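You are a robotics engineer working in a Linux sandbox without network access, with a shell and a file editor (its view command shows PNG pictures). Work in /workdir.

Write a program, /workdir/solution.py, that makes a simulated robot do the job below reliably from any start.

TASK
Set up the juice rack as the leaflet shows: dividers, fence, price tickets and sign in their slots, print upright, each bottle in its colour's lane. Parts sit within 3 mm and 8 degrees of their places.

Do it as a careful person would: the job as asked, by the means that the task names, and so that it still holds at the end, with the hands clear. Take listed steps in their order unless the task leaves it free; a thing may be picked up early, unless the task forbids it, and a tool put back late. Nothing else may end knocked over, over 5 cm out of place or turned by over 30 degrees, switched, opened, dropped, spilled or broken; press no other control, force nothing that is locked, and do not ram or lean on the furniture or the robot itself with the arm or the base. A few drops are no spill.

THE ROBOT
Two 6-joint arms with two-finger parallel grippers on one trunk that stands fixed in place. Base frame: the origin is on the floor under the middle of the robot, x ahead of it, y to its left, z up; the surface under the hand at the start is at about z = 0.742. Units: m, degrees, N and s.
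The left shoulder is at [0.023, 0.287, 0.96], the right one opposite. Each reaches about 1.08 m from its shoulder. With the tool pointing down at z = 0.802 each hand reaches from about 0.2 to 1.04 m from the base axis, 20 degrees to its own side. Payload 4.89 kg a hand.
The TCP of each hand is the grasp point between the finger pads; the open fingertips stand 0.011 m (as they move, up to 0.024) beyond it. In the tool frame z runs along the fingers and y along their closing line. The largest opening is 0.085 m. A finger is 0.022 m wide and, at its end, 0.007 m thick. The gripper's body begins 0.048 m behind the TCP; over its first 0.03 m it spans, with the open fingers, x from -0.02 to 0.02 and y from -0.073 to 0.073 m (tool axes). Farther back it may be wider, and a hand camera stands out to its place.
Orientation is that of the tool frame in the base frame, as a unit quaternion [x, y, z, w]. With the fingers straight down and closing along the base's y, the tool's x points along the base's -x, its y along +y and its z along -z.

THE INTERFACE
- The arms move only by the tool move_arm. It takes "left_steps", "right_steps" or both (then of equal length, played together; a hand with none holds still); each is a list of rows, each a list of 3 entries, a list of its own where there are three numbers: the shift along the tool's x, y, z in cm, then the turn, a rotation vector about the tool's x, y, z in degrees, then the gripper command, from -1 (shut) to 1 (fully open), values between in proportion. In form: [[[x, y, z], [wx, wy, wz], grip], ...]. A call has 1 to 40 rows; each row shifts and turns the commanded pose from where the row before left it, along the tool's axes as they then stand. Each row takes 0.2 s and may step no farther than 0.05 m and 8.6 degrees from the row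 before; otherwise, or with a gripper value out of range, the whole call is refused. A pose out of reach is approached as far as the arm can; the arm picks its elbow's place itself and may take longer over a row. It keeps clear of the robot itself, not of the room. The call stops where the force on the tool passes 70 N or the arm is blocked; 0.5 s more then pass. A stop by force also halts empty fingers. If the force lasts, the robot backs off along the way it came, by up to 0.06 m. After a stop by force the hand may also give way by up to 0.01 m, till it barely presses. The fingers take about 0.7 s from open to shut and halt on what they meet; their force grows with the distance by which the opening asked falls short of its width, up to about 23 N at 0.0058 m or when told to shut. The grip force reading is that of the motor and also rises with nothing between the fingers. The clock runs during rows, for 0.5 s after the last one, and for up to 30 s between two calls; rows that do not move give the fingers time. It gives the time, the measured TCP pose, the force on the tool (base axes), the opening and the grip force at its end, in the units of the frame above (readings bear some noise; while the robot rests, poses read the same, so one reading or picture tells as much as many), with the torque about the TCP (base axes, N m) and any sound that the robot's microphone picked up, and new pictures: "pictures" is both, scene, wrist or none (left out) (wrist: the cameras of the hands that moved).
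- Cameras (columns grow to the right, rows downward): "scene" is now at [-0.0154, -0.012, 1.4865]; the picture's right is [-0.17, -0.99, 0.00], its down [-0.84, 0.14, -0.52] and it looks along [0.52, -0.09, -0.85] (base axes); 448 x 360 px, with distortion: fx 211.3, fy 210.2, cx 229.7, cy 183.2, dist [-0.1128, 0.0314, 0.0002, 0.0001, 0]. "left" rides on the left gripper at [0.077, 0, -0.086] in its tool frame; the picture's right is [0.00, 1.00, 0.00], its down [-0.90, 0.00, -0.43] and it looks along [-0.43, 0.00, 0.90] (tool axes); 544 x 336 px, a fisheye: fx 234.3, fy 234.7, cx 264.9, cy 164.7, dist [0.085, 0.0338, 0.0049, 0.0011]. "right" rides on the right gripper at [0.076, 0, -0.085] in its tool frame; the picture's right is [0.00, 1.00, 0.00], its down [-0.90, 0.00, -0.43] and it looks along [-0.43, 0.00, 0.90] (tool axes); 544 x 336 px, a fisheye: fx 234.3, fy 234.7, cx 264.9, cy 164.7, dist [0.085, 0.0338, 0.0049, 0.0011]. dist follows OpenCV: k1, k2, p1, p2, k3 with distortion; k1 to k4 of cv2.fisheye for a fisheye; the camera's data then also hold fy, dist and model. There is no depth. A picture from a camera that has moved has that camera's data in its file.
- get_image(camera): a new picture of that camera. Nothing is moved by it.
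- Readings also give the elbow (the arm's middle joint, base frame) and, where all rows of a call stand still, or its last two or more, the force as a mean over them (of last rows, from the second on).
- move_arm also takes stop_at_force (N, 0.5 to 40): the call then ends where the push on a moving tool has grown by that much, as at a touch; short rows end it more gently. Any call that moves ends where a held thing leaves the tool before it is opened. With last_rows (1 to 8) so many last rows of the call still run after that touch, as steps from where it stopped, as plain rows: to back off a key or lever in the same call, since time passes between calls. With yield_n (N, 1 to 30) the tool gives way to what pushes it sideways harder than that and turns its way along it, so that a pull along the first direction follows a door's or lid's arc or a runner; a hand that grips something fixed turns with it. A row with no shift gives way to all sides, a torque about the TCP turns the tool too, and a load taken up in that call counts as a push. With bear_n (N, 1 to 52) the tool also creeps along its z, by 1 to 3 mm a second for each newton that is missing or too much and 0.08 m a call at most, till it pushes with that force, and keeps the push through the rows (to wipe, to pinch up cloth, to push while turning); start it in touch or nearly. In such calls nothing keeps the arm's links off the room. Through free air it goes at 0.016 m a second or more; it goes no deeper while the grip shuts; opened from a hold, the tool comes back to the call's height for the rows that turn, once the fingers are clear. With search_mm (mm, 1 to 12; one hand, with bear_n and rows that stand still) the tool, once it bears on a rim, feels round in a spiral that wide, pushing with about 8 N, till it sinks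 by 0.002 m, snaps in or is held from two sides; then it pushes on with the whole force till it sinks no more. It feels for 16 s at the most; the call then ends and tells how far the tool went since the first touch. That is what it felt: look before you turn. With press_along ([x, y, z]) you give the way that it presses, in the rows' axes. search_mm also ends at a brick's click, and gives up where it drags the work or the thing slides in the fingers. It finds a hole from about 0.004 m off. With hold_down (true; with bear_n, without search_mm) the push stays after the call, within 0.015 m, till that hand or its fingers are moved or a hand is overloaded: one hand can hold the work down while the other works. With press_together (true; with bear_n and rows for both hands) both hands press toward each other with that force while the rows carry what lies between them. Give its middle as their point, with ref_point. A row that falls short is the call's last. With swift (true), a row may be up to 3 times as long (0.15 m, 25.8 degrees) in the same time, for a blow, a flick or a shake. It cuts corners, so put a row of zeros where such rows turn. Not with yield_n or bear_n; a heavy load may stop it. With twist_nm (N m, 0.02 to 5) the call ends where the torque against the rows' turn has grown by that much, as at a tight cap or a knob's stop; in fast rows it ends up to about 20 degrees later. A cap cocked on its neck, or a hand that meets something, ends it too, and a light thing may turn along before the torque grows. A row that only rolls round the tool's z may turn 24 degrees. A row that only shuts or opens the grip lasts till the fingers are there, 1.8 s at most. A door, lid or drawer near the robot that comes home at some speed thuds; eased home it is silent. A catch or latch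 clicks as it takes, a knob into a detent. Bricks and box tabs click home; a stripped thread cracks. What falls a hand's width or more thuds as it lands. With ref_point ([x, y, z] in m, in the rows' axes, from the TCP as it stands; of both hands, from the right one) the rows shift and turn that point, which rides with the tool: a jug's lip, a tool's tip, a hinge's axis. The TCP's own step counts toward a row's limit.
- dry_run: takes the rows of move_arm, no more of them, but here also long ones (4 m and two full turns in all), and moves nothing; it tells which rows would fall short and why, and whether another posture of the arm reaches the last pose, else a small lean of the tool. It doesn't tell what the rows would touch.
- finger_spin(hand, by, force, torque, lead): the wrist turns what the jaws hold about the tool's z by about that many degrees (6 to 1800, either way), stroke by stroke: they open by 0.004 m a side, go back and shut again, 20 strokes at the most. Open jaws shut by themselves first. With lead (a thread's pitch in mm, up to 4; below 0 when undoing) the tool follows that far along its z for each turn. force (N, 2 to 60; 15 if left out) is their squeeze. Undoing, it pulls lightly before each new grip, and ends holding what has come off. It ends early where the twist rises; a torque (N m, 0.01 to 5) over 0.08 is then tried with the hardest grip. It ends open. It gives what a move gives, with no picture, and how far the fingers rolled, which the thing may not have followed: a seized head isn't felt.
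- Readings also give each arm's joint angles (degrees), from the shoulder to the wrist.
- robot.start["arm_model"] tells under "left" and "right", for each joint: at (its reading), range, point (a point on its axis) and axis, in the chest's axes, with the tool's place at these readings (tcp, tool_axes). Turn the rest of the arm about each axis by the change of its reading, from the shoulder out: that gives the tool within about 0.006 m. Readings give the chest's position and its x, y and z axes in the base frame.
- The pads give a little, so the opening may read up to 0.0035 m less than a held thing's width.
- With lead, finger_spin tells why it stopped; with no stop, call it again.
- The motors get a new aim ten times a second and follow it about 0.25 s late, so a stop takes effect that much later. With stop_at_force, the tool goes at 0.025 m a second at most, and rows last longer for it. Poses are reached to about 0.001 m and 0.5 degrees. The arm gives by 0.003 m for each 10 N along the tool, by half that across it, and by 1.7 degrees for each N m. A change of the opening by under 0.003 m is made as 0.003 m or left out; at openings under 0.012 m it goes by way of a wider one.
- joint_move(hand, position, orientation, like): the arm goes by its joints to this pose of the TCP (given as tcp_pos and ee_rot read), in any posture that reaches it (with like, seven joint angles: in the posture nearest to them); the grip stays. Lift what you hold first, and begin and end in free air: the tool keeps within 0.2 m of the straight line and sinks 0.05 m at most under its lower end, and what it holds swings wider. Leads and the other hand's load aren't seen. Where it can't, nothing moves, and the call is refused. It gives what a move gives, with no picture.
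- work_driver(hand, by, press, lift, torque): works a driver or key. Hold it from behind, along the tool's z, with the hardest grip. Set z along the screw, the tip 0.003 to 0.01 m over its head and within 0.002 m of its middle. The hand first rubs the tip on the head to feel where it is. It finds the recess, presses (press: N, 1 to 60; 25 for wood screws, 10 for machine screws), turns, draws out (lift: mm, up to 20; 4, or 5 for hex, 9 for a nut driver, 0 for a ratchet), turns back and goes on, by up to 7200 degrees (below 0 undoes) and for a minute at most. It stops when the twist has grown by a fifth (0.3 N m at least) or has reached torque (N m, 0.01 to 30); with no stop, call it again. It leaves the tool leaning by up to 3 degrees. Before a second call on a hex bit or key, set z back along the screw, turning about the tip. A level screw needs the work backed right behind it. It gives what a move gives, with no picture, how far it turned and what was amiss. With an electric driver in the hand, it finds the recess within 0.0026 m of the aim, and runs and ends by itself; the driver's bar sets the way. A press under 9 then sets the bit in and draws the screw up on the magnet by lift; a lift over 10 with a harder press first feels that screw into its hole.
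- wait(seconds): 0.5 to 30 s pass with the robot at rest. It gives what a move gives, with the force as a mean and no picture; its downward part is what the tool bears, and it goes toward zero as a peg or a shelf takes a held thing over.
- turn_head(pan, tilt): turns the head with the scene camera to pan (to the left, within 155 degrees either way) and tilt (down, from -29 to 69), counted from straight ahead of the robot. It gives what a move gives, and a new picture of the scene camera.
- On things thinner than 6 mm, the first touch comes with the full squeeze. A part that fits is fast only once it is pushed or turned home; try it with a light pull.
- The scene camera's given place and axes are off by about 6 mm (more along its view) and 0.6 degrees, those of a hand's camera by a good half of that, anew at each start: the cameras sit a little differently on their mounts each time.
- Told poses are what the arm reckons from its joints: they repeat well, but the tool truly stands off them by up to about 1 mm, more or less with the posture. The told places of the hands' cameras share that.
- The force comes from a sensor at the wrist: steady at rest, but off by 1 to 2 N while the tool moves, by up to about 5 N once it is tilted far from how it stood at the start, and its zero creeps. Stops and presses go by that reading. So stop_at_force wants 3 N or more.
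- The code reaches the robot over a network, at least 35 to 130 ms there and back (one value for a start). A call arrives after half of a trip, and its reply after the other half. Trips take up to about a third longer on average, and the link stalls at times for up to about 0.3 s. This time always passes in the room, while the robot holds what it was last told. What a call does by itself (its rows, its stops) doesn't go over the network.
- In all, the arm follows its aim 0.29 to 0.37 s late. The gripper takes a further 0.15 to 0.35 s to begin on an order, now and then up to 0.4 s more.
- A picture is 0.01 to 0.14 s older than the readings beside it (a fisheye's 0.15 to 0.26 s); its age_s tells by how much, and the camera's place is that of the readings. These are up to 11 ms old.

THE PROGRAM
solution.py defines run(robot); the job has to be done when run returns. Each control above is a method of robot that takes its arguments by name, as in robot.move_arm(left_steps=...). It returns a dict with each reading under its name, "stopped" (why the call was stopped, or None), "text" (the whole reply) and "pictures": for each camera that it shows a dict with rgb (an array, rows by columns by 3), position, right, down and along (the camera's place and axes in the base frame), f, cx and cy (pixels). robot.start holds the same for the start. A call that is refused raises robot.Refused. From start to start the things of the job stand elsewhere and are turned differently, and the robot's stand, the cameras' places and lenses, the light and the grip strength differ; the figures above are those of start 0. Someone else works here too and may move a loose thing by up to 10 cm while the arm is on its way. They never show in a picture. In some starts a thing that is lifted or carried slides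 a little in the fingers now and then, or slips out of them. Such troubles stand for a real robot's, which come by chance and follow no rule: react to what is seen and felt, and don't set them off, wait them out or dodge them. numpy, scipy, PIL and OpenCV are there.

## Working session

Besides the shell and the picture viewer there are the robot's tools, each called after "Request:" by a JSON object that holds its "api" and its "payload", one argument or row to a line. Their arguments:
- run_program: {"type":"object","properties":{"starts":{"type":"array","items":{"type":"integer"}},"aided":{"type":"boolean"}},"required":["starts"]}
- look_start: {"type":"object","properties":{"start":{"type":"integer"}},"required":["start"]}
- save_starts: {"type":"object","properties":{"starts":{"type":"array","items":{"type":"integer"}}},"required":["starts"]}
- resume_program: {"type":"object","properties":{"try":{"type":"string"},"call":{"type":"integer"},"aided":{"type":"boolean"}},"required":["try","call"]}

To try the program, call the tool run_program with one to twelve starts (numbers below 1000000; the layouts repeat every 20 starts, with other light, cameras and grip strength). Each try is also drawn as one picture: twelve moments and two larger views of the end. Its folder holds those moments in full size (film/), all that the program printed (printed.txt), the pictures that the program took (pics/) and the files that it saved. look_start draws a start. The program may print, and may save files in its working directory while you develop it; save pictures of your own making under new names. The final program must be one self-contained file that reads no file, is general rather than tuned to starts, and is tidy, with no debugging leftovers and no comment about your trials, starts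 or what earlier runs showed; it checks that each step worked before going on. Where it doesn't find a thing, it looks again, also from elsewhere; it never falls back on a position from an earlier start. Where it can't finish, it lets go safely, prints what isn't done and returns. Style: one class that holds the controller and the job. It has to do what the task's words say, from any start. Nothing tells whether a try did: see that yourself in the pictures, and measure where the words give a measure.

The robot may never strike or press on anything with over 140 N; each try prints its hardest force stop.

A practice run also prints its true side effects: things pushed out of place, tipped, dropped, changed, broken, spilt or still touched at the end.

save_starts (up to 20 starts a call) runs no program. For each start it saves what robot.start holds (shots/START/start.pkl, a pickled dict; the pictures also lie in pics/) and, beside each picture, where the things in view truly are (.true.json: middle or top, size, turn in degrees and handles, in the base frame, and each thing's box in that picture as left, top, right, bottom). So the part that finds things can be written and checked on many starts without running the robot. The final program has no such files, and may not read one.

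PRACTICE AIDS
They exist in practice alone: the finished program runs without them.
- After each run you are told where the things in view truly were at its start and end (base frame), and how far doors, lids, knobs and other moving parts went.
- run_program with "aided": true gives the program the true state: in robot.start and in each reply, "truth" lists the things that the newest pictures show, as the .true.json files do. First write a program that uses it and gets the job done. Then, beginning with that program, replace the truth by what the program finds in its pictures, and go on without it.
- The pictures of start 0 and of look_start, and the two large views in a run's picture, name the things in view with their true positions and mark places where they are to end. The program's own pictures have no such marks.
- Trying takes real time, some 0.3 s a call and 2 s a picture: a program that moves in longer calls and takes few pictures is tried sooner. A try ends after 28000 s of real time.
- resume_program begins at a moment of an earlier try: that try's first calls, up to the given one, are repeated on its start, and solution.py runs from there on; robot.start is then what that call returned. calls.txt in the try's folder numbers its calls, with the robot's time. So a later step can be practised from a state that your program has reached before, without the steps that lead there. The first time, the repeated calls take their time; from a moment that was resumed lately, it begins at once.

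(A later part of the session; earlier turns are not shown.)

```bash
cd /workdir && sed -n 1,420p p2.py
```

```text
# ---------------------------------------------------------------- the job

GOOD = 0.35
ATTEMPTS = 9
TICKET_LEAN = 15.0
SHOULDERS = {"left": (23, 287), "right": (23, -287)}
REACH = 795.0
TABLE = make_shape([], [(-2000, 2000, -2000, 2000, -50, 0)]), frame(z=TABLE_Z)
TABLE_TOP = make_shape([], [(-2000, 2000, -2000, 2000, -50, 20)]), frame(z=TABLE_Z)
# Yaw, pitch and distance of a hand's camera for a look over the mat.
STANDS = ((0, 15, 400), (60, 15, 360), (-60, 15, 360), (20, -10, 380))
SEEK_STANDS = ((0, 15, 250, -110), (0, 15, 250, 110), (0, -15, 270, 0), (70, 15, 250, -60))


def make_thing(kind, colour=None, pose=None, slot=None, **more):
    """A thing on the table, with its slot if it stands in the holder, or a step of the leaflet."""
    name = f"{colour} {kind}" if colour else kind
    return SimpleNamespace(kind=kind, colour=colour, name=name, pose=pose, slot=slot, **more)


class JuiceRackJob:
    """The controller of both arms, and the job. A step that goes wrong raises RuntimeError."""

    def __init__(self, robot):
        self.robot = robot
        self.reading = robot.start
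        self.hand, self.aim, self.opening, self.held = "right", self.hand_pose("right"), 85.0, None
        self.idle = "left", self.hand_pose("left"), 85.0, None
        self.mounts = {}
        self.mat = self.last_seen = None
        self.rack, self.holder = make_thing("rack"), make_thing("holder")
        self.clear_z = TABLE_Z + 150
        self.stock, self.placed = [], []
        self.attempt = 0

    # ------------------------------------------------------------ controller

    def hand_pose(self, hand=None):
        hand = hand or self.hand
        pose = frame(*np.array(self.reading[f"{hand}_tcp_pos"]) * 1000)
        pose[:3, :3] = Rotation.from_quat(self.reading[f"{hand}_ee_rot"]).as_matrix()
        return pose @ TOOL_TO_HAND

    def width(self):
        return self.reading[f"{self.hand}_grip_width"] * 1000

    def feel(self, *goals, force=None, opening=None, pace=40.0, rest=0, **options):
        """Moves through the goals, pace mm a row, and rests for some rows. Tells whether it met something."""
        if opening is not None:
            self.opening = opening
        path = [self.aim]
        for goal in goals:
            start = coordinates(path[-1])
            way = coordinates(goal) - start
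            count = int(np.ceil(max(norm(way[:3]) / pace, abs(way[3:]).sum() / 8.0) - 1e-6))
            path += [frame(*start + way * (i + 1) / count) for i in range(count)]
        path += path[-1:] * max(rest, len(path) == 1)
        steps = [TOOL_TO_HAND @ inv(a) @ b @ TOOL_TO_HAND for a, b in zip(path, path[1:])]
        rows = [[(step[:3, 3] / 10).tolist(), Rotation.from_matrix(step[:3, :3]).as_rotvec(degrees=True).tolist(),
                 self.opening / 42.5 - 1] for step in steps]
        if force:
            options["stop_at_force"] = force
        for first in range(0, len(rows), 40):
            self.reading = self.robot.move_arm(**{f"{self.hand}_steps": rows[first:first + 40]}, **options)
            if self.reading["stopped"]:
                break
        stopped, pose = self.reading["stopped"], self.hand_pose()
        touched = bool(stopped) or abs(coordinates(inv(path[-1]) @ pose)).max() > (3 if force else 5)
        self.aim = path[-1]
        if touched:
            self.aim = min((a @ frame(*coordinates(inv(a) @ b) * share) for a, b in zip(path, path[1:])
                            for share in np.linspace(0, 1, 11)), key=lambda aim: norm(coordinates(inv(aim) @ pose)))
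        error = coordinates(inv(self.aim) @ pose)
        trust = (1, 1) if abs(error).max() > 4 else (1, 0.25) if rest and not touched else (0, 0) if force else (0.25, 0.25)
        self.aim = self.aim @ frame(*error * np.repeat(trust, 3))
        if self.held:
            self.last_seen = pose
            if self.width() < 0.3 * GRIP_WIDTHS[self.held.kind]:
                lost, self.held = self.held, None
                raise RuntimeError(f"the {lost.name} left the fingers")
        if touched and not force:
            raise RuntimeError(stopped or "the arm fell short")
        return touched

    def move(self, *goals, **options):
        if self.feel(*goals, **options):
            raise RuntimeError("the hand met something on its way")

    def creep(self, *goals, **options):
        """A slow move among things, which ends at a light touch."""
        self.move(*goals, **{"force": 6, "pace": 5, **options})

    def raised(self, pose):
        """The pose, lifted till the hand and what it holds are clear above the job."""
        lowest = carry(pose, gripper_points(0))[:, 2].min()
        if self.held:
            lowest = min(lowest, carry(pose @ self.held.in_hand, SHAPES[self.held.kind].edges[:, 0])[:, 2].min())
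        return lifted(pose, max(0, self.clear_z - lowest))

    def travel(self, goal, **options):
        """Takes the hand up and over the goal, clear above the job."""
        start, end = self.raised(self.aim), self.raised(goal)
        if (start - self.aim)[2, 3] > 3 and "opening" in options:
            self.move(start, pace=20)
        self.move(start, end, pace=25 if self.held else 40, **options)

    def park(self):
        self.travel(frame(*self.mat + (20, 380 if self.hand == "left" else -450, 290)), opening=85)

    def swap(self):
        """Gives the work to the other hand, while this one holds still."""
        state = self.hand, self.aim, self.opening, self.held
        (self.hand, self.aim, self.opening, self.held), self.idle = self.idle, state

    def use(self, hand):
        if hand != self.hand:
            self.park()
            self.swap()

    # ------------------------------------------------------------ looking

    def look(self):
        picture = self.robot.get_image(camera=self.hand)["pictures"][self.hand]
        fingers = gripper_shape(self.width()), self.hand_pose()
        return make_view(picture, self.mounts.get(self.hand, np.eye(4)), [fingers])

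    def look_from(self, pose):
        """Looks from clear above the pose, keeping within reach and off the leaflets behind the mat."""
        pose = frame(x=min(0, self.mat[0] + 250 - pose[0, 3])) @ pose
        to_wrist = carry(pose, (0, 0, 250))[:2] - SHOULDERS[self.hand]
        pose = frame(*to_wrist * min(0, REACH / norm(to_wrist) - 1)) @ pose
        self.travel(pose, rest=3, **({} if self.held else {"opening": 85}))
        return self.look()

    def look_at(self, target, yaw, pitch, distance, aside=0.0):
        camera_offset = frame(77 - 0.3 * distance, aside, 0.95 * distance - 86)
        return self.look_from(frame(*target, yaw=yaw, pitch=pitch) @ camera_offset)

    def things(self, but=None):
        """(shape, pose) of all that is known on the table and in the hand."""
        found = [(thing, thing.pose) for thing in (self.rack, self.holder, *self.stock)]
        found += [(step, self.rack.pose @ step.place) for step in self.placed]
        if self.held:
            found.append((self.held, self.hand_pose() @ self.held.in_hand))
        _, other_hand, opening, _ = self.idle
        return [(gripper_shape(opening), other_hand)] + [
            (SHAPES[thing.kind], pose) for thing, pose in found if thing is not but and pose is not None]

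    def loaded_rack(self):
        """The rack's shape, partly hidden by what has been put into it."""
        members = [(SHAPES["rack"], frame())] + [(SHAPES[step.kind], step.place) for step in self.placed]
        return make_shape(SHAPES["rack"].edges, members=members)

    def locate_mat(self):
        self.mat = find_mat(make_view(self.robot.start["pictures"]["scene"]))
        for pan in (0, 25, -25):
            if self.mat is None:
                self.mat = find_mat(make_view(self.robot.turn_head(pan=pan, tilt=55)["pictures"]["scene"]))
        if self.mat is None:
            raise RuntimeError("the mat with the job is not in sight")

    def locate_rack(self, view):
        """Looks for the rack till two views in a row agree on its place."""
        for stand in STANDS:
            before = self.rack.pose
            result = find(view, self.loaded_rack(), self.mat, 270, self.things()[-1:] if self.held else [])
            note('survey rack', coordinates(result.pose), result.quality, result.share) #dev
            if result.merit > 0.9:
                self.rack.pose = on_table(result.pose)
                if before is not None and abs(coordinates(inv(before) @ result.pose)).max() < 15:
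                    return
            view = self.look_at(self.mat if self.rack.pose is None else self.rack.pose[:3, 3], *stand)
        raise RuntimeError("the rack is not in sight")

    def calibrate_camera(self, overview):
        shape, middle, yaw = self.loaded_rack(), self.rack.pose[:3, 3] + (0, 0, 40), coordinates(self.rack.pose)[3]
        stands = (80 - 5 * self.attempt, 15, 250, 60), (0, -15, 280), (5 * self.attempt - 80, 15, 250, -60)
        views = [overview] + [self.look_at(middle, *stand) for stand in stands]
        fits = [find(view, shape, middle, 40, yaws=yaw + np.arange(-6, 7, 2)) for view in views]
        result = calibrate(views, [f.matches[0] for f in fits], shape, self.rack.pose)
        note('calib', self.hand, [round(float(f.quality), 2) for f in fits], coordinates(result.mount), coordinates(result.pose), result.quality) #dev
        if result.quality < GOOD:
            raise RuntimeError("the views of the rack disagree")
        self.mounts[self.hand], self.rack.pose = result.mount, result.pose

    def track(self, base, view):
        """Refines the pose of the rack or the holder from close by."""
        result = fit([view], SHAPES[base.kind], base.pose, (1, 1, 0.1, 0.5, 0, 0), self.things(base), (3, 2, 1.5))
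        note('   track', base.kind, coordinates(inv(base.pose) @ result.pose)[:4], result.quality, result.share) #dev
        if result.share < 0.4 or result.quality < 0.1:
            raise RuntimeError(f"the {base.name} is not where it was")
        base.pose = on_table(result.pose)

    def survey(self):
        """Finds the rack, and the parts that the hand at work fetches. Each attempt looks from elsewhere."""
        left = self.hand == "left"
        middle = self.mat + (0, 150 if left else -150, 0)
        view = self.look_at(middle, *STANDS[(self.attempt + left) % len(STANDS)])
        self.locate_rack(view)
        if self.hand not in self.mounts:
            self.calibrate_camera(view)
        if not self.held:
            self.stock = [part for part in self.stock if (part.kind == "bottle") == left]
            self.stock += self.survey_plates(view, middle) if left else self.survey_bottles(view, middle)

    def survey_bottles(self, view, middle):
        bottles = []
        for colour, pose in find_bottles(view, middle, 250):
            note(colour, pose[:3, 3]) #dev
            if clearance(pose[None, :3, 3], [(SHAPES["rack"], self.rack.pose)]) > 15:
                bottles.append(make_thing("bottle", colour, on_table(pose, TABLE_Z + TRAY_FLOOR)))
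        return bottles

    def survey_plates(self, overview, middle):
        wanted = [kind for kind, _, _ in LEAFLET[len(self.placed):]]
        slots = [(kind, frame(x, y, HOLDER_FLOOR)) for kind, x, y in HOLDER_SLOTS if kind in wanted]
        shape = joined([(SHAPES["holder"], frame())] + [(SHAPES[kind], slot) for kind, slot in slots])
        rack = [(self.loaded_rack(), self.rack.pose)]
        pose = on_table(find(overview, shape, middle, 200, rack).pose)
        views = [self.look_from(facing(pose) @ frame(x, y, 200, pitch=15)) for x, y in ((-20, -10), (20, 130))]
        result = fit(views, shape, pose, (3, 3, 0.1, 1, 0, 0), rack)
        note('holder', coordinates(result.pose), result.quality) #dev
        if result.quality < GOOD:
            raise RuntimeError("the parts holder is not in sight")
        self.holder.pose, plates = result.pose, []
        for kind, slot in slots:
            others = [(SHAPES[other], self.holder.pose @ place) for other, place in slots if place is not slot]
            result = find_in_slot(views, kind, self.holder.pose @ slot, self.things() + others)
            note('  ', kind, coordinates(inv(self.holder.pose @ slot) @ result.pose), result.share, result.quality, part_colour(views, kind, result.pose)) #dev
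            if result.merit > 0.95:
                plates.append(make_thing(kind, part_colour(views, kind, result.pose), result.pose, slot=slot))
        return plates

    def inspect(self, step):
        """Looks at the step's place. Gives the part if it is there or nearly so, and whether it sits right."""
        place, height = self.rack.pose @ step.place, SHAPES[step.kind].edges[:, 0, 2].max()
        views = [self.look_from(facing(place) @ frame(60 - 10 * self.attempt, 0, height + 45))]
        self.track(self.rack, views[0])
        place = self.rack.pose @ step.place
        if step.kind == "bottle":
            result = max((fit(views, SHAPES["bottle"], place @ frame(x, y), (3, 3, 0.1, 0, 0, 0), self.things())
                          for x in (-4, 0, 4) for y in (-4, 0, 4)), key=lambda result: result.share)
            sits = norm((result.pose - place)[:2, 3]) < 2.0
        else:
            aside = 140 if step.kind == "divider" and step.place[0, 3] > 0 else -140
            views.append(self.look_from(facing(place @ frame(0, aside)) @ frame(40 + 10 * self.attempt)))
            result = find_in_slot(views, step.kind, place, self.things())
            sits = (result.pose - place)[2, 3] < 1.5
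        note('   check', coordinates(inv(place) @ result.pose), result.share, result.quality, sits, part_colour(views, step.kind, result.pose), truth(self, step, place)) #dev
        if result.merit < 0.95 or part_colour(views, step.kind, result.pose) != step.colour:
            return None, False
        return make_thing(step.kind, step.colour, result.pose), sits and result.merit > 1.15

    def seek(self, step):
        """Looks all round for a lost plate: where it last was, then at the holder and the rack."""
        for place in (self.last_seen, self.holder.pose, self.rack.pose):
            middle = on_table(place, TABLE_Z + DECK_Z)[:3, 3] if place is not None else self.mat
            views = [self.look_at(middle, yaw - 8 * self.attempt, *stand) for yaw, *stand in SEEK_STANDS]
            pose = find_fallen(views, step.kind, step.colour, middle, 120, self.things())
            note('seek', middle, *([coordinates(pose), truth(self, step, pose)] if pose is not None else [])) #dev
            if pose is not None:
                self.last_seen = pose
                return make_thing(step.kind, step.colour, pose)
        return None

    def choose_part(self, step):
        """A part for the step. One that is missing from the stock comes first, as it may lie in the way."""
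        spares = [part for part in self.stock if part.name == step.name]
        needed = sum((kind, colour) == (step.kind, step.colour) for kind, colour, _ in LEAFLET[len(self.placed):])
        stray = self.seek(step) if len(spares) < needed and self.attempt and step.kind in PLATES else None
        if not stray and not spares:
            raise RuntimeError(f"no {step.name} is in sight")
        return stray or spares[0]

    # ------------------------------------------------------------ taking

    def plate_grip(self, part, step):
        """The deepest, most upright and central grip that leaves the hand room, here and in the rack."""
        height, own_roll = PLATES[part.kind][2], coordinates(part.pose)[5]
        depths, lean = ((14, 9), TICKET_LEAN) if part.kind == "ticket" else ((22, 9), 0)
        place = facing(self.rack.pose @ step.place @ frame(z=SLOT_DEPTHS[part.kind] * bool(lean), roll=lean))
        points, things = gripper_points(12), self.things(part) + [TABLE_TOP]
        rolls = [roll for roll in (0, -4, 4, -8, 8, -13, 13) if abs(roll - own_roll) < 20] or [own_roll]
        options = sorted((0.1 * abs(x) + 0.05 * abs(pitch) + 0.07 * roll ** 2 + 14 * (depth < depths[0]), x, pitch, roll, depth)
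                         for x in (0, -12, 12) for pitch in range(-50, 51, 10) for roll in rolls for depth in depths)
        best = -np.inf, None
        for cost, x, pitch, roll, depth in options:
            if 6 - cost < best[0]:
                break
            grip = frame(x, 0, height - depth / 2, pitch=pitch) @ frame(z=fingertip(0) - depth / 2)
            hands = [part.pose @ leaning(roll - own_roll) @ grip] + [place @ grip] * (part.kind == step.kind)
            swept = np.vstack([carry(lifted(hand, rise), points) for hand in hands for rise in (0, 15, 35)])
            room = clearance(swept, things)
            best = max(best, (min(6, room, 5 * room - 8) - cost, inv(part.pose) @ hands[0]), key=lambda pair: pair[0])
        note(part.name, 'grip', best[0], coordinates(best[1]), clearance(carry(part.pose @ best[1], points), things)) #dev
        return best[1]

    def take(self, part, step):
        shape = SHAPES[part.kind]
        if part.kind == "bottle":
            part.pose = frame(*part.pose[:3, 3], yaw=coordinates(facing(self.rack.pose @ step.place))[3])
            grip, spread, opening = frame(z=BOTTLE_HEIGHT + 8), (3, 3, 0.1, 0, 0, 0), 44
        else:
            part.pose = facing(part.pose)
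            grip, spread, opening = self.plate_grip(part, step), (1, 0.7, 0.1, 0.5, 0, 1), 12
        top = carry(inv(grip), (0, 0, shape.edges[:, 0, 2].max()))
        astride = grip @ frame(0, top[1])
        self.travel(lifted(part.pose @ astride, 45), opening=opening, rest=3)
        view = self.look()
        if part.slot is not None:
            before = self.holder.pose
            self.track(self.holder, view)
            for plate in self.stock:
                if plate.slot is not None:
                    plate.pose = self.holder.pose @ inv(before) @ plate.pose
        result = fit([view], shape, part.pose, spread, self.things(part), (3, 2, 1.5))
        note(part.name, 'seen', coordinates(inv(part.pose) @ result.pose), result.share, result.quality, part_colour([view], part.kind, result.pose)) #dev
        if result.share > 0.5 and part_colour([view], part.kind, result.pose) in (part.colour, None):
            part.pose = result.pose
        elif part.slot is None:
            raise RuntimeError(f"the {part.name} is not where it was")
        self.creep(lifted(part.pose @ astride, 5), part.pose @ grip, rest=1)
        self.move(opening=0)
        note('   width', self.width()) #dev
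        if not 0.7 < self.width() / GRIP_WIDTHS[part.kind] < 2.5:
            self.move(opening=opening)
            raise RuntimeError(f"the fingers missed the {part.name}")
        part.in_hand = frame(*coordinates(inv(self.hand_pose()) @ part.pose) * [1, 0, 1, 0, 1, 0])
        self.stock = [other for other in self.stock if other is not part]
        self.held = part

    # ------------------------------------------------------------ fallen plates

    def edge_grips(self, kind, pose, room):
        """(width, hand's pose) of the grips on two edges of a lying plate that have this much room."""
        length, thickness, height = PLATES[kind]
        options = [(length, 0, 90)] * (length < 75)
        options += [(height, end * x, 0) for x in (*np.arange(34, length / 2 - 10, 18), length / 2 - 5) for end in (-1, 1)]
        things, grips = self.things() + [TABLE], []
        for width, x, yaw in options:
            hand = facing(pose @ frame(x, fingertip(width + 6) - thickness / 2, height / 2, roll=-90) @ frame(yaw=yaw))
            swept = np.vstack([carry(hand @ frame(z=rise), gripper_points(width + 6)) for rise in (3.5, 30)])
            if clearance(swept, things) > room:
                grips.append((width, hand))
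        return grips

    def way_out(self, part):
        """The shortest shift that brings a lying plate to where it can be gripped."""
        points, things = face_points(part.kind).reshape(-1, 3), self.things()
        above = carry(part.pose, points) + (0, 0, 3)
        least = min(0, clearance(above, things) - 0.3)
        ways = [frame(yaw=yaw)[:3, 0] for yaw in coordinates(part.pose)[3] + np.arange(0, 360, 15)]
        for distance in range(5, 200, 3):
            ways = [way for way in ways if clearance(above + way * distance, things) > least
                    and (abs(above.mean(0) + way * distance - self.mat)[:2] < np.divide(MAT_SIZE, 2) + (-30, 10)).all()]
            for way in ways:
                below = np.r_[(above.mean(0) + way * distance)[:2], TABLE_Z + DECK_Z / 2]
                floor = DECK_Z if clearance(below[None], things) < -6 else 0
                goal = laid_flat(part.kind, frame(*way * distance) @ part.pose, floor)
                if clearance(carry(goal, points), things) > 0.5 and self.edge_grips(part.kind, goal, 3):
                    return way * (distance + 2)
        raise RuntimeError(f"the {part.name} lies where the fingers cannot get at it")

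    def slide(self, part, shift):
        """Slides a lying plate under the shut fingertips."""
        length, thickness, height = PLATES[part.kind]
        points, things = gripper_points(0), self.things()

        def worth(hand):
            swept = np.vstack([carry(hand, points) + share * shift + (0, 0, 4) for share in np.linspace(0, 1, 9)])
            off_middle = carry(hand, (0, 0, -fingertip(0))) - carry(part.pose, (0, 0, height / 2))
            return min(4, clearance(swept, things)) - 0.05 * norm(off_middle)

        spots = carry(part.pose, [(x * length, thickness / 2, z * height) for x in (-0.25, 0, 0.25) for z in (0.25, 0.5, 0.75)])
        hand = max((facing(frame(*spot + (0, 0, fingertip(0)), yaw=coordinates(part.pose)[3] + yaw))
                    for spot in spots for yaw in (0, 90, 45, -45)), key=worth)
        note('slide', shift, worth(hand), coordinates(inv(part.pose) @ hand)) #dev
        self.travel(hand, opening=0)
        self.creep(lifted(hand, 15))
        if self.feel(lifted(hand, -18), pace=2, force=3.5):
            self.feel(frame(*shift) @ self.aim, pace=2, force=20, bear_n=6)
            note('   slid', coordinates(inv(hand) @ self.hand_pose()), truth(self, part, frame(*shift) @ part.pose)) #dev
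        self.last_seen = self.aim
        self.move(lifted(self.aim, 30), pace=10)

    def raise_by(self, prop, part, step):
        """Pushes a plate that leans on its neighbour in the holder upright with that neighbour."""
        self.stock.append(part)
        self.take(prop, step)
        self.creep(lifted(self.aim, 16), force=15)
        arc = [carry(on_table(part.pose) @ frame(roll=roll), (0, 0, PLATES[part.kind][2]))
               for roll in np.linspace(coordinates(part.pose)[5], 0, 9)]
        self.feel(*[frame(*top - arc[0]) @ self.aim for top in arc], force=8, pace=3, rest=3)
        note('   raised', truth(self, part, on_table(part.pose, 746))) #dev
        self.let_go()

    def pinch_up(self, part, width, hand):
        """Takes a lying plate by its edges, squeezing it only lightly."""
        self.travel(hand, opening=width + 6, rest=2)
        self.creep(hand @ frame(z=10), rest=2)
        touched = self.feel(hand @ frame(z=-4), pace=1, force=3.5)
        note('  pinch', touched, coordinates(inv(hand) @ self.hand_pose()), self.reading['left_ft_force']) #dev
        self.move(self.aim @ frame(z=1.2 * touched), opening=width - 3, rest=5)
        note('  width', self.width(), self.reading['left_grasp_force'], self.reading['left_ft_force']) #dev
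        part.in_hand, self.held = inv(hand) @ part.pose, part
        self.creep(hand @ frame(z=20), force=15, rest=2)
        note('  width', self.width(), self.reading['left_grasp_force'], truth(self, part, self.hand_pose() @ part.in_hand)) #dev
        if self.width() < width - 1.5:
            raise RuntimeError(f"the fingers missed the {part.name}")

    def hand_over(self, step):
        """Passes a plate that the left hand holds by its edges into the right hand's usual grip."""
        part = self.held
        offer = frame(*self.mat + (-50, 0, 270), yaw=15, roll=45)
        self.travel(offer @ inv(part.in_hand), rest=3)
        note('  offer', self.width(), truth(self, part, self.hand_pose() @ part.in_hand)) #dev
        self.swap()
        self.take(make_thing(part.kind, part.colour, offer), step)
```

```bash
cd /workdir && sed -n 420,800p p2.py; cat dbg.py inj.py
```

```text
        self.take(make_thing(part.kind, part.colour, offer), step)
        self.swap()
        self.held = None
        self.move(opening=min(85, self.opening + 12))
        self.move(self.aim @ frame(z=60), pace=15)
        self.use("right")

    def recover(self, part, step):
        """Takes up a fallen plate, or else shifts it so that the next attempt can."""
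        grips = self.edge_grips(part.kind, part.pose, 0.5)[step.pinches:2]
        top = carry(part.pose, face_points(part.kind)[-1])
        props = [other for other in self.stock if other.slot is not None and clearance(top, [(SHAPES[other.kind], other.pose)]) < 4]
        note('recover', len(grips), len(props)) #dev
        if props and part.pose[2, 2] > 0.4:
            self.raise_by(max(props, key=lambda prop: PLATES[prop.kind][0]), part, step)
            raise RuntimeError(f"the {part.name} had to be stood up first")
        step.pinches = step.pinches + 1 if grips else 0
        if not grips:
            self.slide(part, self.way_out(part))
            raise RuntimeError(f"the {part.name} had to be slid into the open first")
        if "right" not in self.mounts:
            self.use("right")
            self.survey()
            self.use("left")
        try:
            self.pinch_up(part, *grips[0])
            self.hand_over(step)
        except RuntimeError:
            self.use("left")
            self.let_go()
            raise

    # ------------------------------------------------------------ putting

    def put_plate(self, base, slot):
        """Sets one corner into the slot, slides it to the slot's end and swings the other corner down."""
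        part, half = self.held, PLATES[self.held.kind][0] / 2
        deep = SLOT_DEPTHS[part.kind] if base is self.rack else DECK_Z - HOLDER_FLOOR
        # The bottles leave an upright hand no room, so a ticket goes in leaning and drops the rest of the way.
        lean, floor, push = (TICKET_LEAN, 3.5, 5) if part.kind == "ticket" and base is self.rack else (0, deep, 6)
        flip = inv(base.pose @ slot) @ facing(base.pose @ slot)
        tilt = np.degrees(floor / (2 * half))
        gripped_at = carry(inv(part.in_hand), (0, 0, 7 - fingertip(0)))[0]
        end = -1 if (slot @ flip)[1, 0] > 0.5 or gripped_at < -half / 4 else 1

        def at(depth, gap, pitch):
            edge = slot @ frame(0, 0.015 * lean, deep - depth, roll=lean) @ flip
            corner = frame(end * (half - gap), pitch=end * pitch)
            return base.pose @ edge @ corner @ frame(-end * half) @ inv(part.in_hand)

        def ahead():
            """How far the hand is beyond at(floor, 0, tilt), along the slot and up."""
            x, _, z = (self.hand_pose() - at(floor, 0, tilt))[:3, 3] @ (base.pose @ slot @ flip)[:3, :3]
            return -end * x, z

        def rep(tag, t=None): #dev
            note('     ', tag, t, np.array(ahead()), self.reading['left_ft_force'], truth(self, part, base.pose @ slot @ flip)) #dev
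        self.travel(at(0, 4, tilt), rest=3)
        self.track(base, self.look())
        self.creep(at(-16, 4, tilt), rest=3)
        self.track(base, self.look())
        rep('above') #dev
        self.feel(at(floor + 5, 4, tilt), pace=1.8, force=push)
        rep('floor') #dev
        depth = floor - ahead()[1]
        touched = self.feel(at(depth - 0.3, 3.5, tilt), at(depth - 0.3, -8, tilt), pace=0.8, force=3.5)
        rep('end', touched) #dev
        if not touched:
            raise RuntimeError("the slot's end was not felt")
        gap = ahead()[0] - floor * np.radians(tilt)
        touched = self.feel(at(depth - 0.3 * floor, gap - 0.6, 0), at(depth + 5, gap - 0.2, 0), pace=1.2, force=push)
        rep('down', touched) #dev
        self.held = None
        self.move(opening=7, rest=2)
        if lean:
            tip = carry(inv(base.pose @ slot) @ self.aim, (0, 0, -fingertip(7)))
            self.move(frame(*base.pose[:3, 1] * (2.0 - tip[1])) @ self.aim, pace=1.5, rest=3)
        else:
            self.move(opening=14)

    def put_bottle(self, step):
        part = self.held
        flip = inv(self.rack.pose @ step.place) @ facing(self.rack.pose @ step.place)

        def at(z):
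            return self.rack.pose @ step.place @ frame(z=z) @ flip @ inv(part.in_hand)

        self.travel(at(0), rest=3)
        self.track(self.rack, self.look())
        self.creep(at(14), rest=3)
        self.track(self.rack, self.look())
        touched = self.feel(at(10), at(-6), pace=1.8, force=3.5)
        note('   down', touched, coordinates(inv(at(0)) @ self.hand_pose()), self.reading['right_ft_force']) #dev
        self.held = None
        self.move(opening=42)
        self.move(lifted(self.aim, 30), pace=10)

    def let_go(self):
        """Sets what the hand holds back where it came from."""
        part = self.held
        if part and part.slot is not None:
            self.put_plate(self.holder, part.slot)
        elif part:
            self.travel(part.pose @ inv(part.in_hand))
            self.feel(lifted(part.pose @ inv(part.in_hand), -20), force=5, pace=4)
            self.held = None
            self.move(opening=min(85, self.width() + 12))

    # ------------------------------------------------------------ the steps

    def try_step(self, step):
        """One attempt at a step, from whatever the last one left. Tells whether the part sits in its place."""
        if self.held and self.held.name != step.name:
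            self.let_go()
        if not self.held:
            self.use("right" if step.kind == "bottle" else "left")
        if self.attempt or self.hand not in self.mounts:
            self.survey()
        if not self.held:
            part, sits = self.inspect(step) if step.begun else (None, False)
            if sits:
                return True
            part = part or self.choose_part(step)
            if part.pose[2, 2] > 0.85:
                self.take(part, step)
                self.creep(lifted(self.aim, 16), force=15)
            else:
                self.recover(part, step)
        step.begun = True
        if step.kind == "bottle":
            self.put_bottle(step)
        else:
            self.put_plate(self.rack, step.place)
        if step.kind == "sign":
            self.clear_z = TABLE_Z + 210
        return self.inspect(step)[1]

    def do_step(self, step):
        for self.attempt in range(ATTEMPTS):
            try:
                if self.try_step(step):
                    self.placed.append(step)
                    return
                print(f"{step.name}: it is not seen sitting in its place")
            except RuntimeError as trouble:
                print(f"{step.name}: {trouble}")
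        raise RuntimeError(f"the {step.name} could not be put in its place")

    def run(self):
        steps = [make_thing(kind, colour, place=place, begun=False, pinches=0) for kind, colour, place in LEAFLET]
        try:
            self.locate_mat()
            for step in steps:
                self.do_step(step)
        except RuntimeError as trouble:
            print(f"Giving up: {trouble}. Not done: {', '.join(step.name for step in steps[len(self.placed):])}.")
        try:
            self.let_go()
            if self.mat is not None:
                self.park()
        except RuntimeError as trouble:
            print(f"The {self.hand} hand could not be drawn clear: {trouble}")


def run(robot):
    JuiceRackJob(robot).run()


import pickle as _pk, time as _tm
np.set_printoptions(suppress=True, precision=2, linewidth=170)
_run = run
class _Rec:
    def __init__(s, robot):
        s._r = robot; s.start = robot.start; s.Refused = robot.Refused; s.log = []; s.t0 = _tm.time()
        s._add('start', {}, robot.start)
    def _add(s, name, kw, r):
        r = dict(r); r['pictures'] = {c: {**p, 'rgb': cv2.imencode('.png', p['rgb'])[1]} for c, p in (r.get('pictures') or {}).items()}
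        job = _job[0]; st = None
        if job is not None:
            st = _pk.dumps({k: v for k, v in vars(job).items() if k not in ('robot', 'reading')})
        s.log.append((name, kw, r, st))
    def __getattr__(s, name):
        def call(**kw):
            r = getattr(s._r, name)(**kw); s._add(name, kw, r)
            if r.get('stopped'): note('STOP', r['stopped'][:110])
            for l in r['text'].split('\n'):
                if any(k in l for k in ('sound', 'heard', 'short')) : note('TEXT', l[:160])
            return r
        return call
_job = [None]; _rec = [None]; _notes = []
def note(*a):
    _notes.append(f'[{len(_rec[0].log)-1}] ' + ' '.join(str(round(float(x), 2)) if isinstance(x, (float, np.floating)) else str(x) for x in a))
_print = print
def print(*a):
    note('PRINT', *a); _print(*a)
def run(robot):
    r = _rec[0] = _Rec(robot)
    try:
        _job[0] = JuiceRackJob(r); _job[0].run()
    finally:
        _pk.dump(r.log, open('log.pkl', 'wb')); open('notes.txt', 'w').write('\n'.join(_notes) + '\n'); _print('real', round(_tm.time() - r.t0))

def truth(job, part, pose):
    ht = PLATES[part.kind][2] if part.kind in PLATES else 115; exp = carry(pose, (0, 0, ht / 2))
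    T = [t for t in job.reading.get('truth', []) if part.kind in t['name'] and 'holder' not in t['name'] and 'tray' not in t['name']]
    if not T: return None
    t = min(T, key=lambda t: norm(np.array(t['centre']) * 1000 - exp))
    return f"TRUE {((np.array(t['centre']) * 1000 - exp) @ pose[:3, :3]).round(1)} {t.get('tilt')} {t['foot_top_z']}"

_rng = None; _seen = {}
_feel = JuiceRackJob.feel
def _inject(self, *goals, **kw):
    global _rng
    if _rng is None: _rng = np.random.default_rng(SEED + int(np.asarray(self.robot.start['pictures']['scene']['rgb']).sum()))
    k = len(self.placed); p = self.held
    if p and goals and p.kind == LEAFLET[k][0]:
        if k not in _seen: _seen[k] = _rng.choice(['lift', 'transit', 'down'], p=MODES) if _rng.random() < CHANCE[p.kind] else None
        mode = _seen[k]
        if (mode in ('lift', 'transit') and kw.get('pace') == 25) or (mode == 'down' and kw.get('pace') == 5 and kw.get('force') == 6):
            _seen[k] = None; mix = lambda a, b, u: frame(*coordinates(a) * (1 - u) + coordinates(b) * u)
            off = frame(_rng.uniform(-2, 2), _rng.choice([-1, 1]) * _rng.uniform(1.5, 3.5)); u = _rng.uniform(.1, .9); nxt = []
            if mode == 'lift': _feel(self, mix(self.aim, goals[0], .4 + u / 2) @ off, pace=25)
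            elif mode == 'down': _feel(self, mix(self.aim, goals[0], u * .8) @ off, pace=5)
            else:
                _feel(self, goals[0], mix(goals[0], goals[1], u * .6), pace=25); nxt = [goals[1]]
            self.held = None; _feel(self, *nxt, opening=self.width() + 5, pace=15, rest=3); self.last_seen = self.aim
            note('INJECT', p.name, mode)
            raise RuntimeError(f'[injected {mode}]')
    return _feel(self, *goals, **kw)
JuiceRackJob.feel = _inject
def print(*a):
    note('PRINT', *a)
    if 'Giving' in a[0]: _print(a[0][:70])
```

```bash
cd /workdir && cat dv.py res.py st.py ed.py sc.py; ls runs | tail -40
```

```text
import pickle,time,json,glob,os,sys
from p1 import *
np.set_printoptions(suppress=True,precision=2,linewidth=170)
def hand_of(view):
    c=np.eye(4);c[:3,:3]=np.array([[0,1,0],[-.903,0,-.4295],[-.4295,0,.903]]).T;c[:3,3]=76.5,0,-85.5
    return view.told@inv(c)@TOOL_TO_HAND
def vw(p,mount=np.eye(4),w=85):
    v=make_view(p,mount)
    if p['model']=='fisheye': v.blockers=[(gripper_shape(w),hand_of(v))]
    return v
def draw(view,items,s=2,flip=True,others=()):
    im=cv2.resize((255*(view.rgb[:,:,::-1]/255)**.8).astype(np.uint8),None,fx=s,fy=s,interpolation=cv2.INTER_CUBIC)
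    for shape,pose in items:
        e=contour(shape,carry(inv(pose),view.pose[:3,3]));P=carry(pose,e[:,0]);P=P[in_sight(view,P,list(items)+list(others))]
        for q in project(view,P): cv2.circle(im,tuple(((q+.5)*s).astype(int)),1,(255,0,255),-1)
    return im[::-1,::-1].copy() if flip else im
def tile(ims,cols,name='tmp/a.png'):
    h=max(i.shape[0] for i in ims);w=max(i.shape[1] for i in ims);rows=(len(ims)+cols-1)//cols
    o=np.zeros((rows*h,cols*w,3),np.uint8)
    for k,i in enumerate(ims): o[k//cols*h:k//cols*h+i.shape[0],k%cols*w:k%cols*w+i.shape[1]]=i
    cv2.imwrite(name,o)
def rundir(n,s=None): return glob.glob(f'/workdir/runs/{int(n):03d}_'+('*' if s is None else f'start{s}'))[0]
def load(n,s=None):
    L=pickle.load(open(rundir(n,s)+'/log.pkl','rb'))
    for e in L:
        for p in e[2]['pictures'].values(): p['rgb']=cv2.imdecode(p['rgb'],1)
    return L
def hp(r,h):
    pose=frame(*np.array(r[h+'_tcp_pos'])*1000);pose[:3,:3]=Rotation.from_quat(r[h+'_ee_rot']).as_matrix();return pose@TOOL_TO_HAND
def at(L,i):
    "view, state, reading of picture call i"
    st=SimpleNamespace(**pickle.loads(L[i][3]));h=L[i][1]['camera'];r=next(L[j][2] for j in range(i,-1,-1) if 'time' in L[j][2])
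    if h=='scene': return make_view(L[i][2]['pictures'][h]),st,r
    v=make_view(L[i][2]['pictures'][h],st.mounts.get(h,np.eye(4)),[(gripper_shape(r[h+'_grip_width']*1000),hp(r,h))]);v.hand=hp(r,h);v.h=h
    return v,st,r
def calls(L,a=0,b=10000):
    for i,(n,kw,r,_) in list(enumerate(L))[a:b]:
        if n=='move_arm':
            h='left' if 'left_steps' in kw else 'right'
            print(i,r['time'],h[0],len(kw[h+'_steps']),coordinates(hp(r,h)).round(1),'w',round(r[h+'_grip_width']*1000,1),r[h+'_grasp_force'],'F',r[h+'_ft_force'],(r['stopped'] or '')[:60])
        else: print(i,n,kw if n!='dry_run' else '')
def show(L,idx,cols=3,s=1.15,name='tmp/a.png'):
    ims=[]
    for i in idx:
        h,p=next(iter(L[i][2]['pictures'].items()));im=draw(make_view(p),[],s,h!='scene');cv2.putText(im,str(i),(5,20),0,.7,(0,255,255),2);ims.append(im)
    tile(ims,cols,name)

def state(L,i): return SimpleNamespace(**pickle.loads(L[i][3]))
def inhand(L,a=1,b=10000):
    r=L[0][2]
    for i,e in list(enumerate(L))[a:b]:
        if 'time' not in e[2]: continue
        r=e[2];st=state(L,i)
        if not st.held: continue
        h=st.hand;H=hp(r,h);k=st.held.kind;ht=PLATES[k][2] if k in PLATES else 115
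        exp=carry(H@st.held.in_hand,(0,0,ht/2))
        T=[t for t in r.get('truth',[]) if k in t['name']]
        if not T: print(i,k,'no truth');continue
        t=min(T,key=lambda t:norm(np.array(t['centre'])*1000-exp))
        d=(np.array(t['centre'])*1000-exp)@H[:3,:3]
        print(i,r['time'],k,'z',round(H[2,3],1),'off',d.round(1),'tilt',t.get('tilt'),t['foot_top_z'],'w',round(r[h+'_grip_width']*1000,1),'F',r[h+'_ft_force'],(r['stopped'] or '')[:50])
def jobat(L,i):
    "a job object with the state before call i"
    import solution as S
    j=S.JuiceRackJob.__new__(S.JuiceRackJob);vars(j).update(pickle.loads(L[i][3]));j.reading=next(L[k][2] for k in range(i,-1,-1) if 'time' in L[k][2]);return j
def crop(v,items,centre,s=5,r=200,others=()):
    c=project(v,centre).astype(int)*s+r;im=cv2.copyMakeBorder(draw(v,items,s,False,others),r,r,r,r,0)
    return im[c[1]-r:c[1]+r,c[0]-r:c[0]+r][::-1,::-1].copy()
def lines(n,s,key):
    import re
    return [(int(re.match(r'\[(\d+)',l)[1]),l) for l in open(rundir(n,s)+'/notes.txt') if key in l]
def pics(L,i,n=2): return [j for j in range(i+1) if L[j][0]=='get_image'][-n:]
"usage: res.py run start call script.py  -> builds solution.py that resumes with the job's state and runs script(job)"
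import sys,base64
from dv import *
n,s,c,script=sys.argv[1:5]
L=pickle.load(open(rundir(n,s)+'/log.pkl','rb'));c=int(c)
k=c+1 if L[c+1][0]=='get_image' else c
src=''.join(open(f).read() for f in ('p1.py','p2.py','dbg.py'))
src+=f"\n_STATE={base64.b64encode(L[k][3])!r}\n"+open(script).read()+'''
def _resume(self):
    import base64
    vars(self).update(_pk.loads(base64.b64decode(_STATE)))
    other = 'left' if self.hand == 'right' else 'right'
    if self.idle[0] != other or abs(coordinates(inv(self.idle[1]) @ self.hand_pose(other))).max() > 1.5: self.idle = other, self.hand_pose(other), 85, None
    if abs(coordinates(inv(self.aim) @ self.hand_pose())).max() > 1.5: self.aim = self.hand_pose()
    script(self)
_job_run = JuiceRackJob.run
JuiceRackJob.run = _resume
'''
open('solution.py','w').write(src);print(os.path.basename(rundir(n,s)),c,L[c][0])
"usage: st.py run start [from [to]] -> story of troubles"
import sys,re,glob
n=int(sys.argv[1]);S=sys.argv[2].split(',');a=int(sys.argv[3]) if len(sys.argv)>3 else 0;b=int(sys.argv[4]) if len(sys.argv)>4 else 9999
for s in S:
    print('==',s);cur=''
    for l in open(glob.glob(f'runs/{n:03d}_start{s}')[0]+'/notes.txt'):
        m=re.match(r'\[(\d+)\] +(\w+)',l)
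        if not m or not a<=int(m[1])<=b: continue
        k=m[2];t=re.sub(r'-?\d+\.\d*',lambda x:str(round(float(x[0]))),re.sub(r' \[[01]\.\d+, [01]\.\d+\]$','',l.strip()[m.end():]));t=re.sub(r'\s+',' ',t).replace('[ ','[').replace(' ]',']').replace('TRUE','T')
        if k=='seek': cur+=' seek'+t[t.index(']')+1:]
        elif k=='recover': cur+=' g'+t
        elif k=='slide': cur+=' slide'+t[:t.index(']')+1]
        elif k in('slid','raised','offer'): cur+=f' {k} '+(t[t.index('T ')+2:] if 'T ' in t else '')
        elif k=='pinch': cur+=' pinch z'+t.split('[')[1].split()[2]
        elif k=='PRINT': print(m[1]+cur,'|',t[:52].replace(' the','').replace('injected','INJ'));cur=''
        elif k=='check' and ' True ' in t and cur: print(m[1]+cur,'| OK');cur=''
class F:
    def __init__(s,n): s.n='/workdir/'+n;s.s=open(s.n).read()
    def __enter__(s): return s
    def __call__(s,a,b):
        assert s.s.count(a)==1,(s.s.count(a),a)
        s.s=s.s.replace(a,b)
    def between(s,a,b,new):
        assert s.s.count(a)==1,(s.s.count(a),a)
        i=s.s.index(a);j=s.s.index(b,i+1) if b else len(s.s);s.s=s.s[:i]+new+s.s[j:]
    def __exit__(s,t,*a):
        if t is None: open(s.n,'w').write(s.s)
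"usage: sc.py run [starts]: end errors of an aided run against the true rack"
from dv import *
def score(n,s,verbose=True):
    L=pickle.load(open(rundir(n,s)+'/log.pkl','rb'));st=state(L,len(L)-1)
    T=next(e[2]['truth'] for e in L[::-1] if e[2].get('truth'))
    rk=next(t for e in L[::-1] for t in e[2].get('truth',[]) if 'rack' in t['name'] and 'juice' in t['name'])
    R=frame(*np.array(rk['centre'][:2])*1000,742,coordinates(st.rack.pose)[3]);out=[]
    for k,c,p in LEAFLET:
        ht=PLATES[k][2] if k in PLATES else 115;exp=carry(p,(0,0,ht/2))
        C=[(carry(inv(R),np.array(t['centre'])*1000)-exp,t['tilt']) for t in T if k in t['name'] and (c is None or c in t['name']) and 'tray' not in t['name'] and 'holder' not in t['name']]
        out.append(min(C,key=lambda a:norm(a[0])) if C else (np.full(3,np.nan),0))
    if verbose: print(s,' '.join(f"{k[0]}{norm(e):.1f}/{t}" for (k,_,_),(e,t) in zip(LEAFLET,out)))
    return np.array([e for e,t in out]),coordinates(R)[3]
if __name__=='__main__':
    n=sys.argv[1];S=sys.argv[2:] or sorted(int(d.split('start')[1]) for d in glob.glob(f'/workdir/runs/{int(n):03d}_*'))
    A=[score(n,s) for s in S]
    if os.environ.get('B'):
        for s,(E,y) in zip(S,A): print(s,round(y),E[3:9,:2].round(1).tolist())
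        E=np.array([a[0] for a in A]);E[~(norm(E,axis=2)<6)]=np.nan;print(np.nanmean(E,0).T,np.nanstd(E,0).T,sep='\n')
013_start13
013_start14
013_start15
013_start16
013_start17
013_start5
013_start6
013_start8
013_start9
014_start14
015_start14
016_start1
016_start18
016_start19
016_start2
016_start3
016_start7
017_start21
017_start22
017_start30
017_start32
017_start35
017_start36
017_start38
017_start39
018_start19
019_start1
020_start1
021_start32
022_start0
022_start11
022_start14
022_start3
022_start4
022_start5
022_start7
022_start9
023_start2
024_start2
025_start17
```

```bash
cd /workdir && ls -t tmp | head -20; awk '/^_STATE=/{f=1;next} f' solution.py | head -70; python st.py 22 0,3,4,5,7,9,11,14 | cut -c1-200
```

```text
r3.py
r2.py
a.png
r1.py
t10.pkl
x.py
t9.pkl
p2_v17.py
p1_v17.py
drops.pkl
s2.py
q.py
s1.py
p2_v1.py
p1_v1.py
layouts.pkl
p2_old.py
mountL.npy
camL.npy
b.png
def script(self):
    def tr(): return min([t for t in self.reading['truth'] if NAME in t['name']],key=lambda t:t['centre'][2])
    self.held=None;self.look_at(np.r_[self.aim[:2,3],760],0,0,200);self.move()
    l,th,h=PLATES[KIND]
    for sq,pitch,axis,x in TESTS:
        t=tr();c=np.array(t['centre'])*1000;yaw=wrap(t['yaw'],180)
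        w=(l,h)[axis]
        hand=facing(frame(c[0],c[1],758,yaw+(90,0)[axis])@frame(x,0,11*np.sin(np.radians(abs(pitch))),pitch=pitch)@frame(z=fingertip(w+6)))
        self.travel(hand,opening=w+6,rest=2) if self.aim[2,3]>850 else self.move(lifted(hand,16),opening=w+6,rest=2)
        self.feel(lifted(hand,8),pace=5,force=6)
        self.feel(lifted(hand,-4),pace=1,force=3.5)
        z0=(self.hand_pose()-hand)[2,3];f0=self.reading['left_ft_force'][2]
        self.feel(lifted(self.aim,.2),opening=w-sq,rest=5,force=40)
        a=(self.width()-w,self.reading['left_grasp_force'],self.reading['left_ft_force'][2]-f0)
        self.feel(lifted(hand,14),pace=5,force=30,rest=8)
        b=(self.width()-w,self.reading['left_grasp_force'])
        note('TEST',sq,pitch,w,x,'touch',z0,np.array(a),np.array(b),tr()['foot_top_z'])
        self.feel(lifted(hand,2),pace=3,force=5);self.feel(opening=w+6,force=40);self.feel(lifted(hand,16),force=30)
NAME='fence';KIND='fence';AT=[480,140,760.];TESTS=[(s,p,1,34*(np.sign(p) or 1)) for p in (0,5,-10,15,-20) for s in (2,3,4.5)]

def _resume(self):
    import base64
    vars(self).update(_pk.loads(base64.b64decode(_STATE)))
    other = 'left' if self.hand == 'right' else 'right'
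    if self.idle[0] != other or abs(coordinates(inv(self.idle[1]) @ self.hand_pose(other))).max() > 1.5: self.idle = other, self.hand_pose(other), 85, None
    if abs(coordinates(inv(self.aim) @ self.hand_pose())).max() > 1.5: self.aim = self.hand_pose()
    script(self)
_job_run = JuiceRackJob.run
JuiceRackJob.run = _resume
== 0
43 |  divider: [INJ down]
69 seek [412 -11 760 85 0 90] T [-1 0 1] 90 g 0 0 slide [16 -1 0] slid [-1 0 0] 90 |  divider: divider had to be slid into open f
97 seek [427 -13 760 85 0 90] T [-1 0 1] 90 g 2 0 |  divider: views of rack disagree
125 seek [427 -13 760 85 0 90] T [-1 0 1] 90 g 1 0 |  divider: views of rack disagree
149 seek [427 -13 760 85 0 90] T [-1 0 1] 90 g 0 0 slide [1 7 0] slid [-2 0 0] 90 |  divider: divider had to be slid into open f
188 seek [428 -6 760 85 0 90] T [0 0 1] 90 g 2 0 pinch z2 |  divider: fingers missed divider
215 seek [429 -6 760 85 0 90] T [0 0 1] 90 g 1 0 pinch z1 |  divider: hand met something on its way
239 seek [432 -6 760 86 0 90] T [0 0 1] 90 g 0 0 slide [-1 7 0] slid [-2 0 1] 90 |  divider: divider had to be slid into open f
266 seek [430 -1 760 86 0 90] T [0 0 1] 90 g 2 0 pinch z1 |  divider: hand met something on its way
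266 |  Giving up: divider could not be put in its plac
== 3
22 |  divider: [INJ lift]
55 seek [509 69 758 -177 -1 57] T [0 0 0] 57 g 0 1 raised [-6 39 -21] 76 |  divider: divider had to be stood up first
79 seek [524 57 760 -13 4 104] T [1 0 -1] 76 g 0 0 slide [71 -16 0] slid [-52 0 3] 90 |  divider: divider had to be slid into open f
110 seek [543 49 758 -13 4 102] T [0 1 -1] 78 g 2 0 |  divider: hand met something on its way
137 seek [543 49 758 -13 3 102] T [0 1 0] 78 g 1 0 pinch z1 |  divider: hand met something on its way
161 seek [543 47 758 -14 4 101] T [0 0 0] 78 g 0 0 slide [36 -9 0] slid [-34 0 -1] 90 |  divider: divider had to be slid into open f
195 seek [546 47 758 -15 4 101] T [1 0 -1] 79 g 2 0 pinch z1 offer [14 -30 -2] 126 |  divider: fingers missed divider
222 seek [547 44 757 -15 4 101] T [0 0 -1] 79 g 1 0 pinch z2 |  divider: hand met something on its way
246 seek [546 42 758 -15 3 101] T [1 0 0] 79 g 0 0 slide [18 -5 0] slid [-17 0 -1] 90 |  divider: divider had to be slid into open f
246 |  Giving up: divider could not be put in its plac
== 4
22 |  divider: [INJ lift]
58 seek [623 143 756 178 0 56] T [0 0 0] 56 g 0 1 raised [0 1 0] 6 |  divider: divider had to be stood up first
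95 |  divider: [INJ transit]
115 seek [749 106 744 -89 0 90] T [-1 0 0] 90 g 0 0 |  divider: divider lies where fingers cannot 
133 seek [749 106 744 -89 0 90] T [-1 0 0] 90 g 0 0 |  divider: divider lies where fingers cannot 
151 seek [749 106 744 -89 0 90] T [-1 0 0] 90 g 0 0 |  divider: divider lies where fingers cannot 
169 seek [749 106 744 -89 0 90] T [-1 0 0] 90 g 0 0 |  divider: divider lies where fingers cannot 
189 seek [749 106 744 -89 0 90] T [-1 0 0] 90 g 0 0 |  divider: divider lies where fingers cannot 
207 seek [749 106 744 -89 0 90] T [-1 0 0] 90 g 0 0 |  divider: divider lies where fingers cannot 
225 seek [749 106 744 -89 0 90] T [-1 0 0] 90 g 0 0 |  divider: divider lies where fingers cannot 
243 seek [749 106 744 -89 0 90] T [-1 0 0] 90 g 0 0 |  divider: divider lies where fingers cannot 
243 |  Giving up: divider could not be put in its plac
== 5
60 |  fence: [INJ lift]
136 |  pink bottle: pink bottle left fingers
245 |  pink ticket: [INJ lift]
261 |  pink ticket: hand met something on its way
277 |  pink ticket: fingers missed pink ticket
295 |  pink ticket: fingers missed pink ticket
313 |  pink ticket: fingers missed pink ticket
331 |  pink ticket: fingers missed pink ticket
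349 |  pink ticket: fingers missed pink ticket
367 |  pink ticket: fingers missed pink ticket
385 |  pink ticket: fingers missed pink ticket
385 |  Giving up: pink ticket could not be put in its 
== 7
60 |  fence: [INJ lift]
87 seek [495 195 755 178 0 24] T [1 -1 1] 24 |  fence: fence left fingers
118 seek seek [493 195 760 177 -1 49] T [0 0 0] 45 g 0 1 |  fence: fingers missed sign
140 seek [495 194 757 178 0 52] T [1 0 0] 47 g 0 1 |  fence: hand met something on its way
162 seek [495 194 757 178 0 51] T [0 0 0] 47 g 0 1 |  fence: hand met something on its way
186 seek [494 194 757 178 0 50] T [0 -1 0] 47 g 0 1 |  fence: hand met something on its way
220 seek [494 194 758 178 0 49] T [0 -2 0] 47 g 0 1 raised [0 0 0] 6 |  fence: fence had to be stood up first
250 |  fence: it is not seen sitting in its place
398 |  green ticket: it is not seen sitting in its place
416 |  green ticket: green ticket left fingers
440 seek [399 -75 759 94 0 90] T [0 0 -1] 90 g 0 0 slide [-27 5 0] slid [-6 -4 19] 54 |  green ticket: green ticket had to be slid into 
461 seek [385 -74 743 92 -1 64] T [1 0 -1] 64 g 1 0 |  green ticket: hand met something on its way
485 seek [385 -74 743 92 -1 63] T [1 -1 -1] 64 g 0 0 slide [-9 5 0] slid [-4 -4 7] 64 |  green ticket: green ticket had to be slid into 
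533 seek [385 -74 744 92 -1 64] T [1 -1 -1] 64 g 1 0 pinch z-4 offer [0 4 -2] 46 |  green ticket: it is not seen sitting in its place
546 |  green ticket: green ticket is not where it was
582 |  yellow ticket: [INJ lift]
611 seek [376 245 759 -2 0 90] T [0 0 0] 90 g 2 0 pinch z0 |  yellow ticket: hand met something on its way
638 seek [378 244 759 -2 0 90] T [-1 0 -1] 90 g 1 0 pinch z0 |  yellow ticket: fingers missed yellow ticket
662 seek [331 244 759 6 0 90] T [-1 0 0] 90 g 0 0 slide [7 1 0] slid [0 0 0] 90 |  yellow ticket: yellow ticket had to be slid int
689 seek [339 244 759 6 0 90] T [-1 0 -1] 90 g 2 0 pinch z0 |  yellow ticket: hand met something on its way
718 seek [341 244 759 6 0 90] T [-1 0 0] 90 g 1 0 pinch z0 |  yellow ticket: hand met something on its way
742 seek [341 245 759 5 0 90] T [0 0 0] 90 g 0 0 slide [7 1 0] slid [-1 0 -1] 90 |  yellow ticket: yellow ticket had to be slid int
769 seek [348 245 759 5 0 90] T [-1 0 -1] 90 g 2 0 pinch z0 |  yellow ticket: hand met something on its way
796 seek [352 246 759 5 0 90] T [0 0 0] 90 g 1 0 pinch z0 |  yellow ticket: hand met something on its way
796 |  Giving up: yellow ticket could not be put in it
== 9
22 |  divider: [INJ lift]
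55 seek [507 25 756 -180 0 55] T [0 0 0] 56 g 0 1 raised [0 2 0] 6 |  divider: divider had to be stood up first
77 |  divider: slot's end was not felt
100 |  divider: [INJ transit]
123 seek [416 47 760 21 0 90] T [0 0 0] 90 g 0 0 slide [-12 5 0] slid [2 0 1] 90 |  divider: divider had to be slid into open f
179 seek [406 51 760 21 0 90] T [0 0 0] 90 g 1 0 pinch z-1 offer [0 -2 0] 135 | OK
297 |  green ticket: [INJ lift]
309 |  green ticket: arm fell short
318 |  green ticket: arm fell short
327 |  green ticket: arm fell short
336 |  green ticket: arm fell short
347 |  green ticket: arm fell short
356 |  green ticket: arm fell short
365 |  green ticket: arm fell short
374 |  green ticket: arm fell short
374 |  Giving up: green ticket could not be put in its
== 11
43 |  divider: [INJ down]
77 seek seek seek |  divider: no divider is in sight
114 seek [539 10 754 -83 7 4] T [0 1 -1] 8 | OK
121 |  fence: [INJ transit]
155 seek seek seek |  fence: no fence is in sight
189 seek seek seek |  fence: no fence is in sight
223 seek seek seek |  fence: no fence is in sight
257 seek seek seek |  fence: no fence is in sight
294 seek seek [350 326 761 0 0 82] T [100 1 170] 0 g 2 0 |  fence: views of rack disagree
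329 seek seek seek |  fence: no fence is in sight
363 seek seek seek |  fence: no fence is in sight
397 seek seek seek |  fence: no fence is in sight
397 |  Giving up: fence could not be put in its place.
== 14
22 |  divider: [INJ lift]
58 seek [522 115 757 179 0 56] T [0 0 0] 56 g 0 1 raised [0 2 0] 6 |  divider: divider had to be stood up first
95 |  divider: [INJ transit]
112 |  divider: fingers missed divider
128 |  divider: fingers missed divider
144 |  divider: fingers missed divider
160 |  divider: fingers missed divider
178 |  divider: fingers missed divider
194 |  divider: fingers missed divider
210 |  divider: fingers missed divider
226 |  divider: fingers missed divider
226 |  Giving up: divider could not be put in its plac
```

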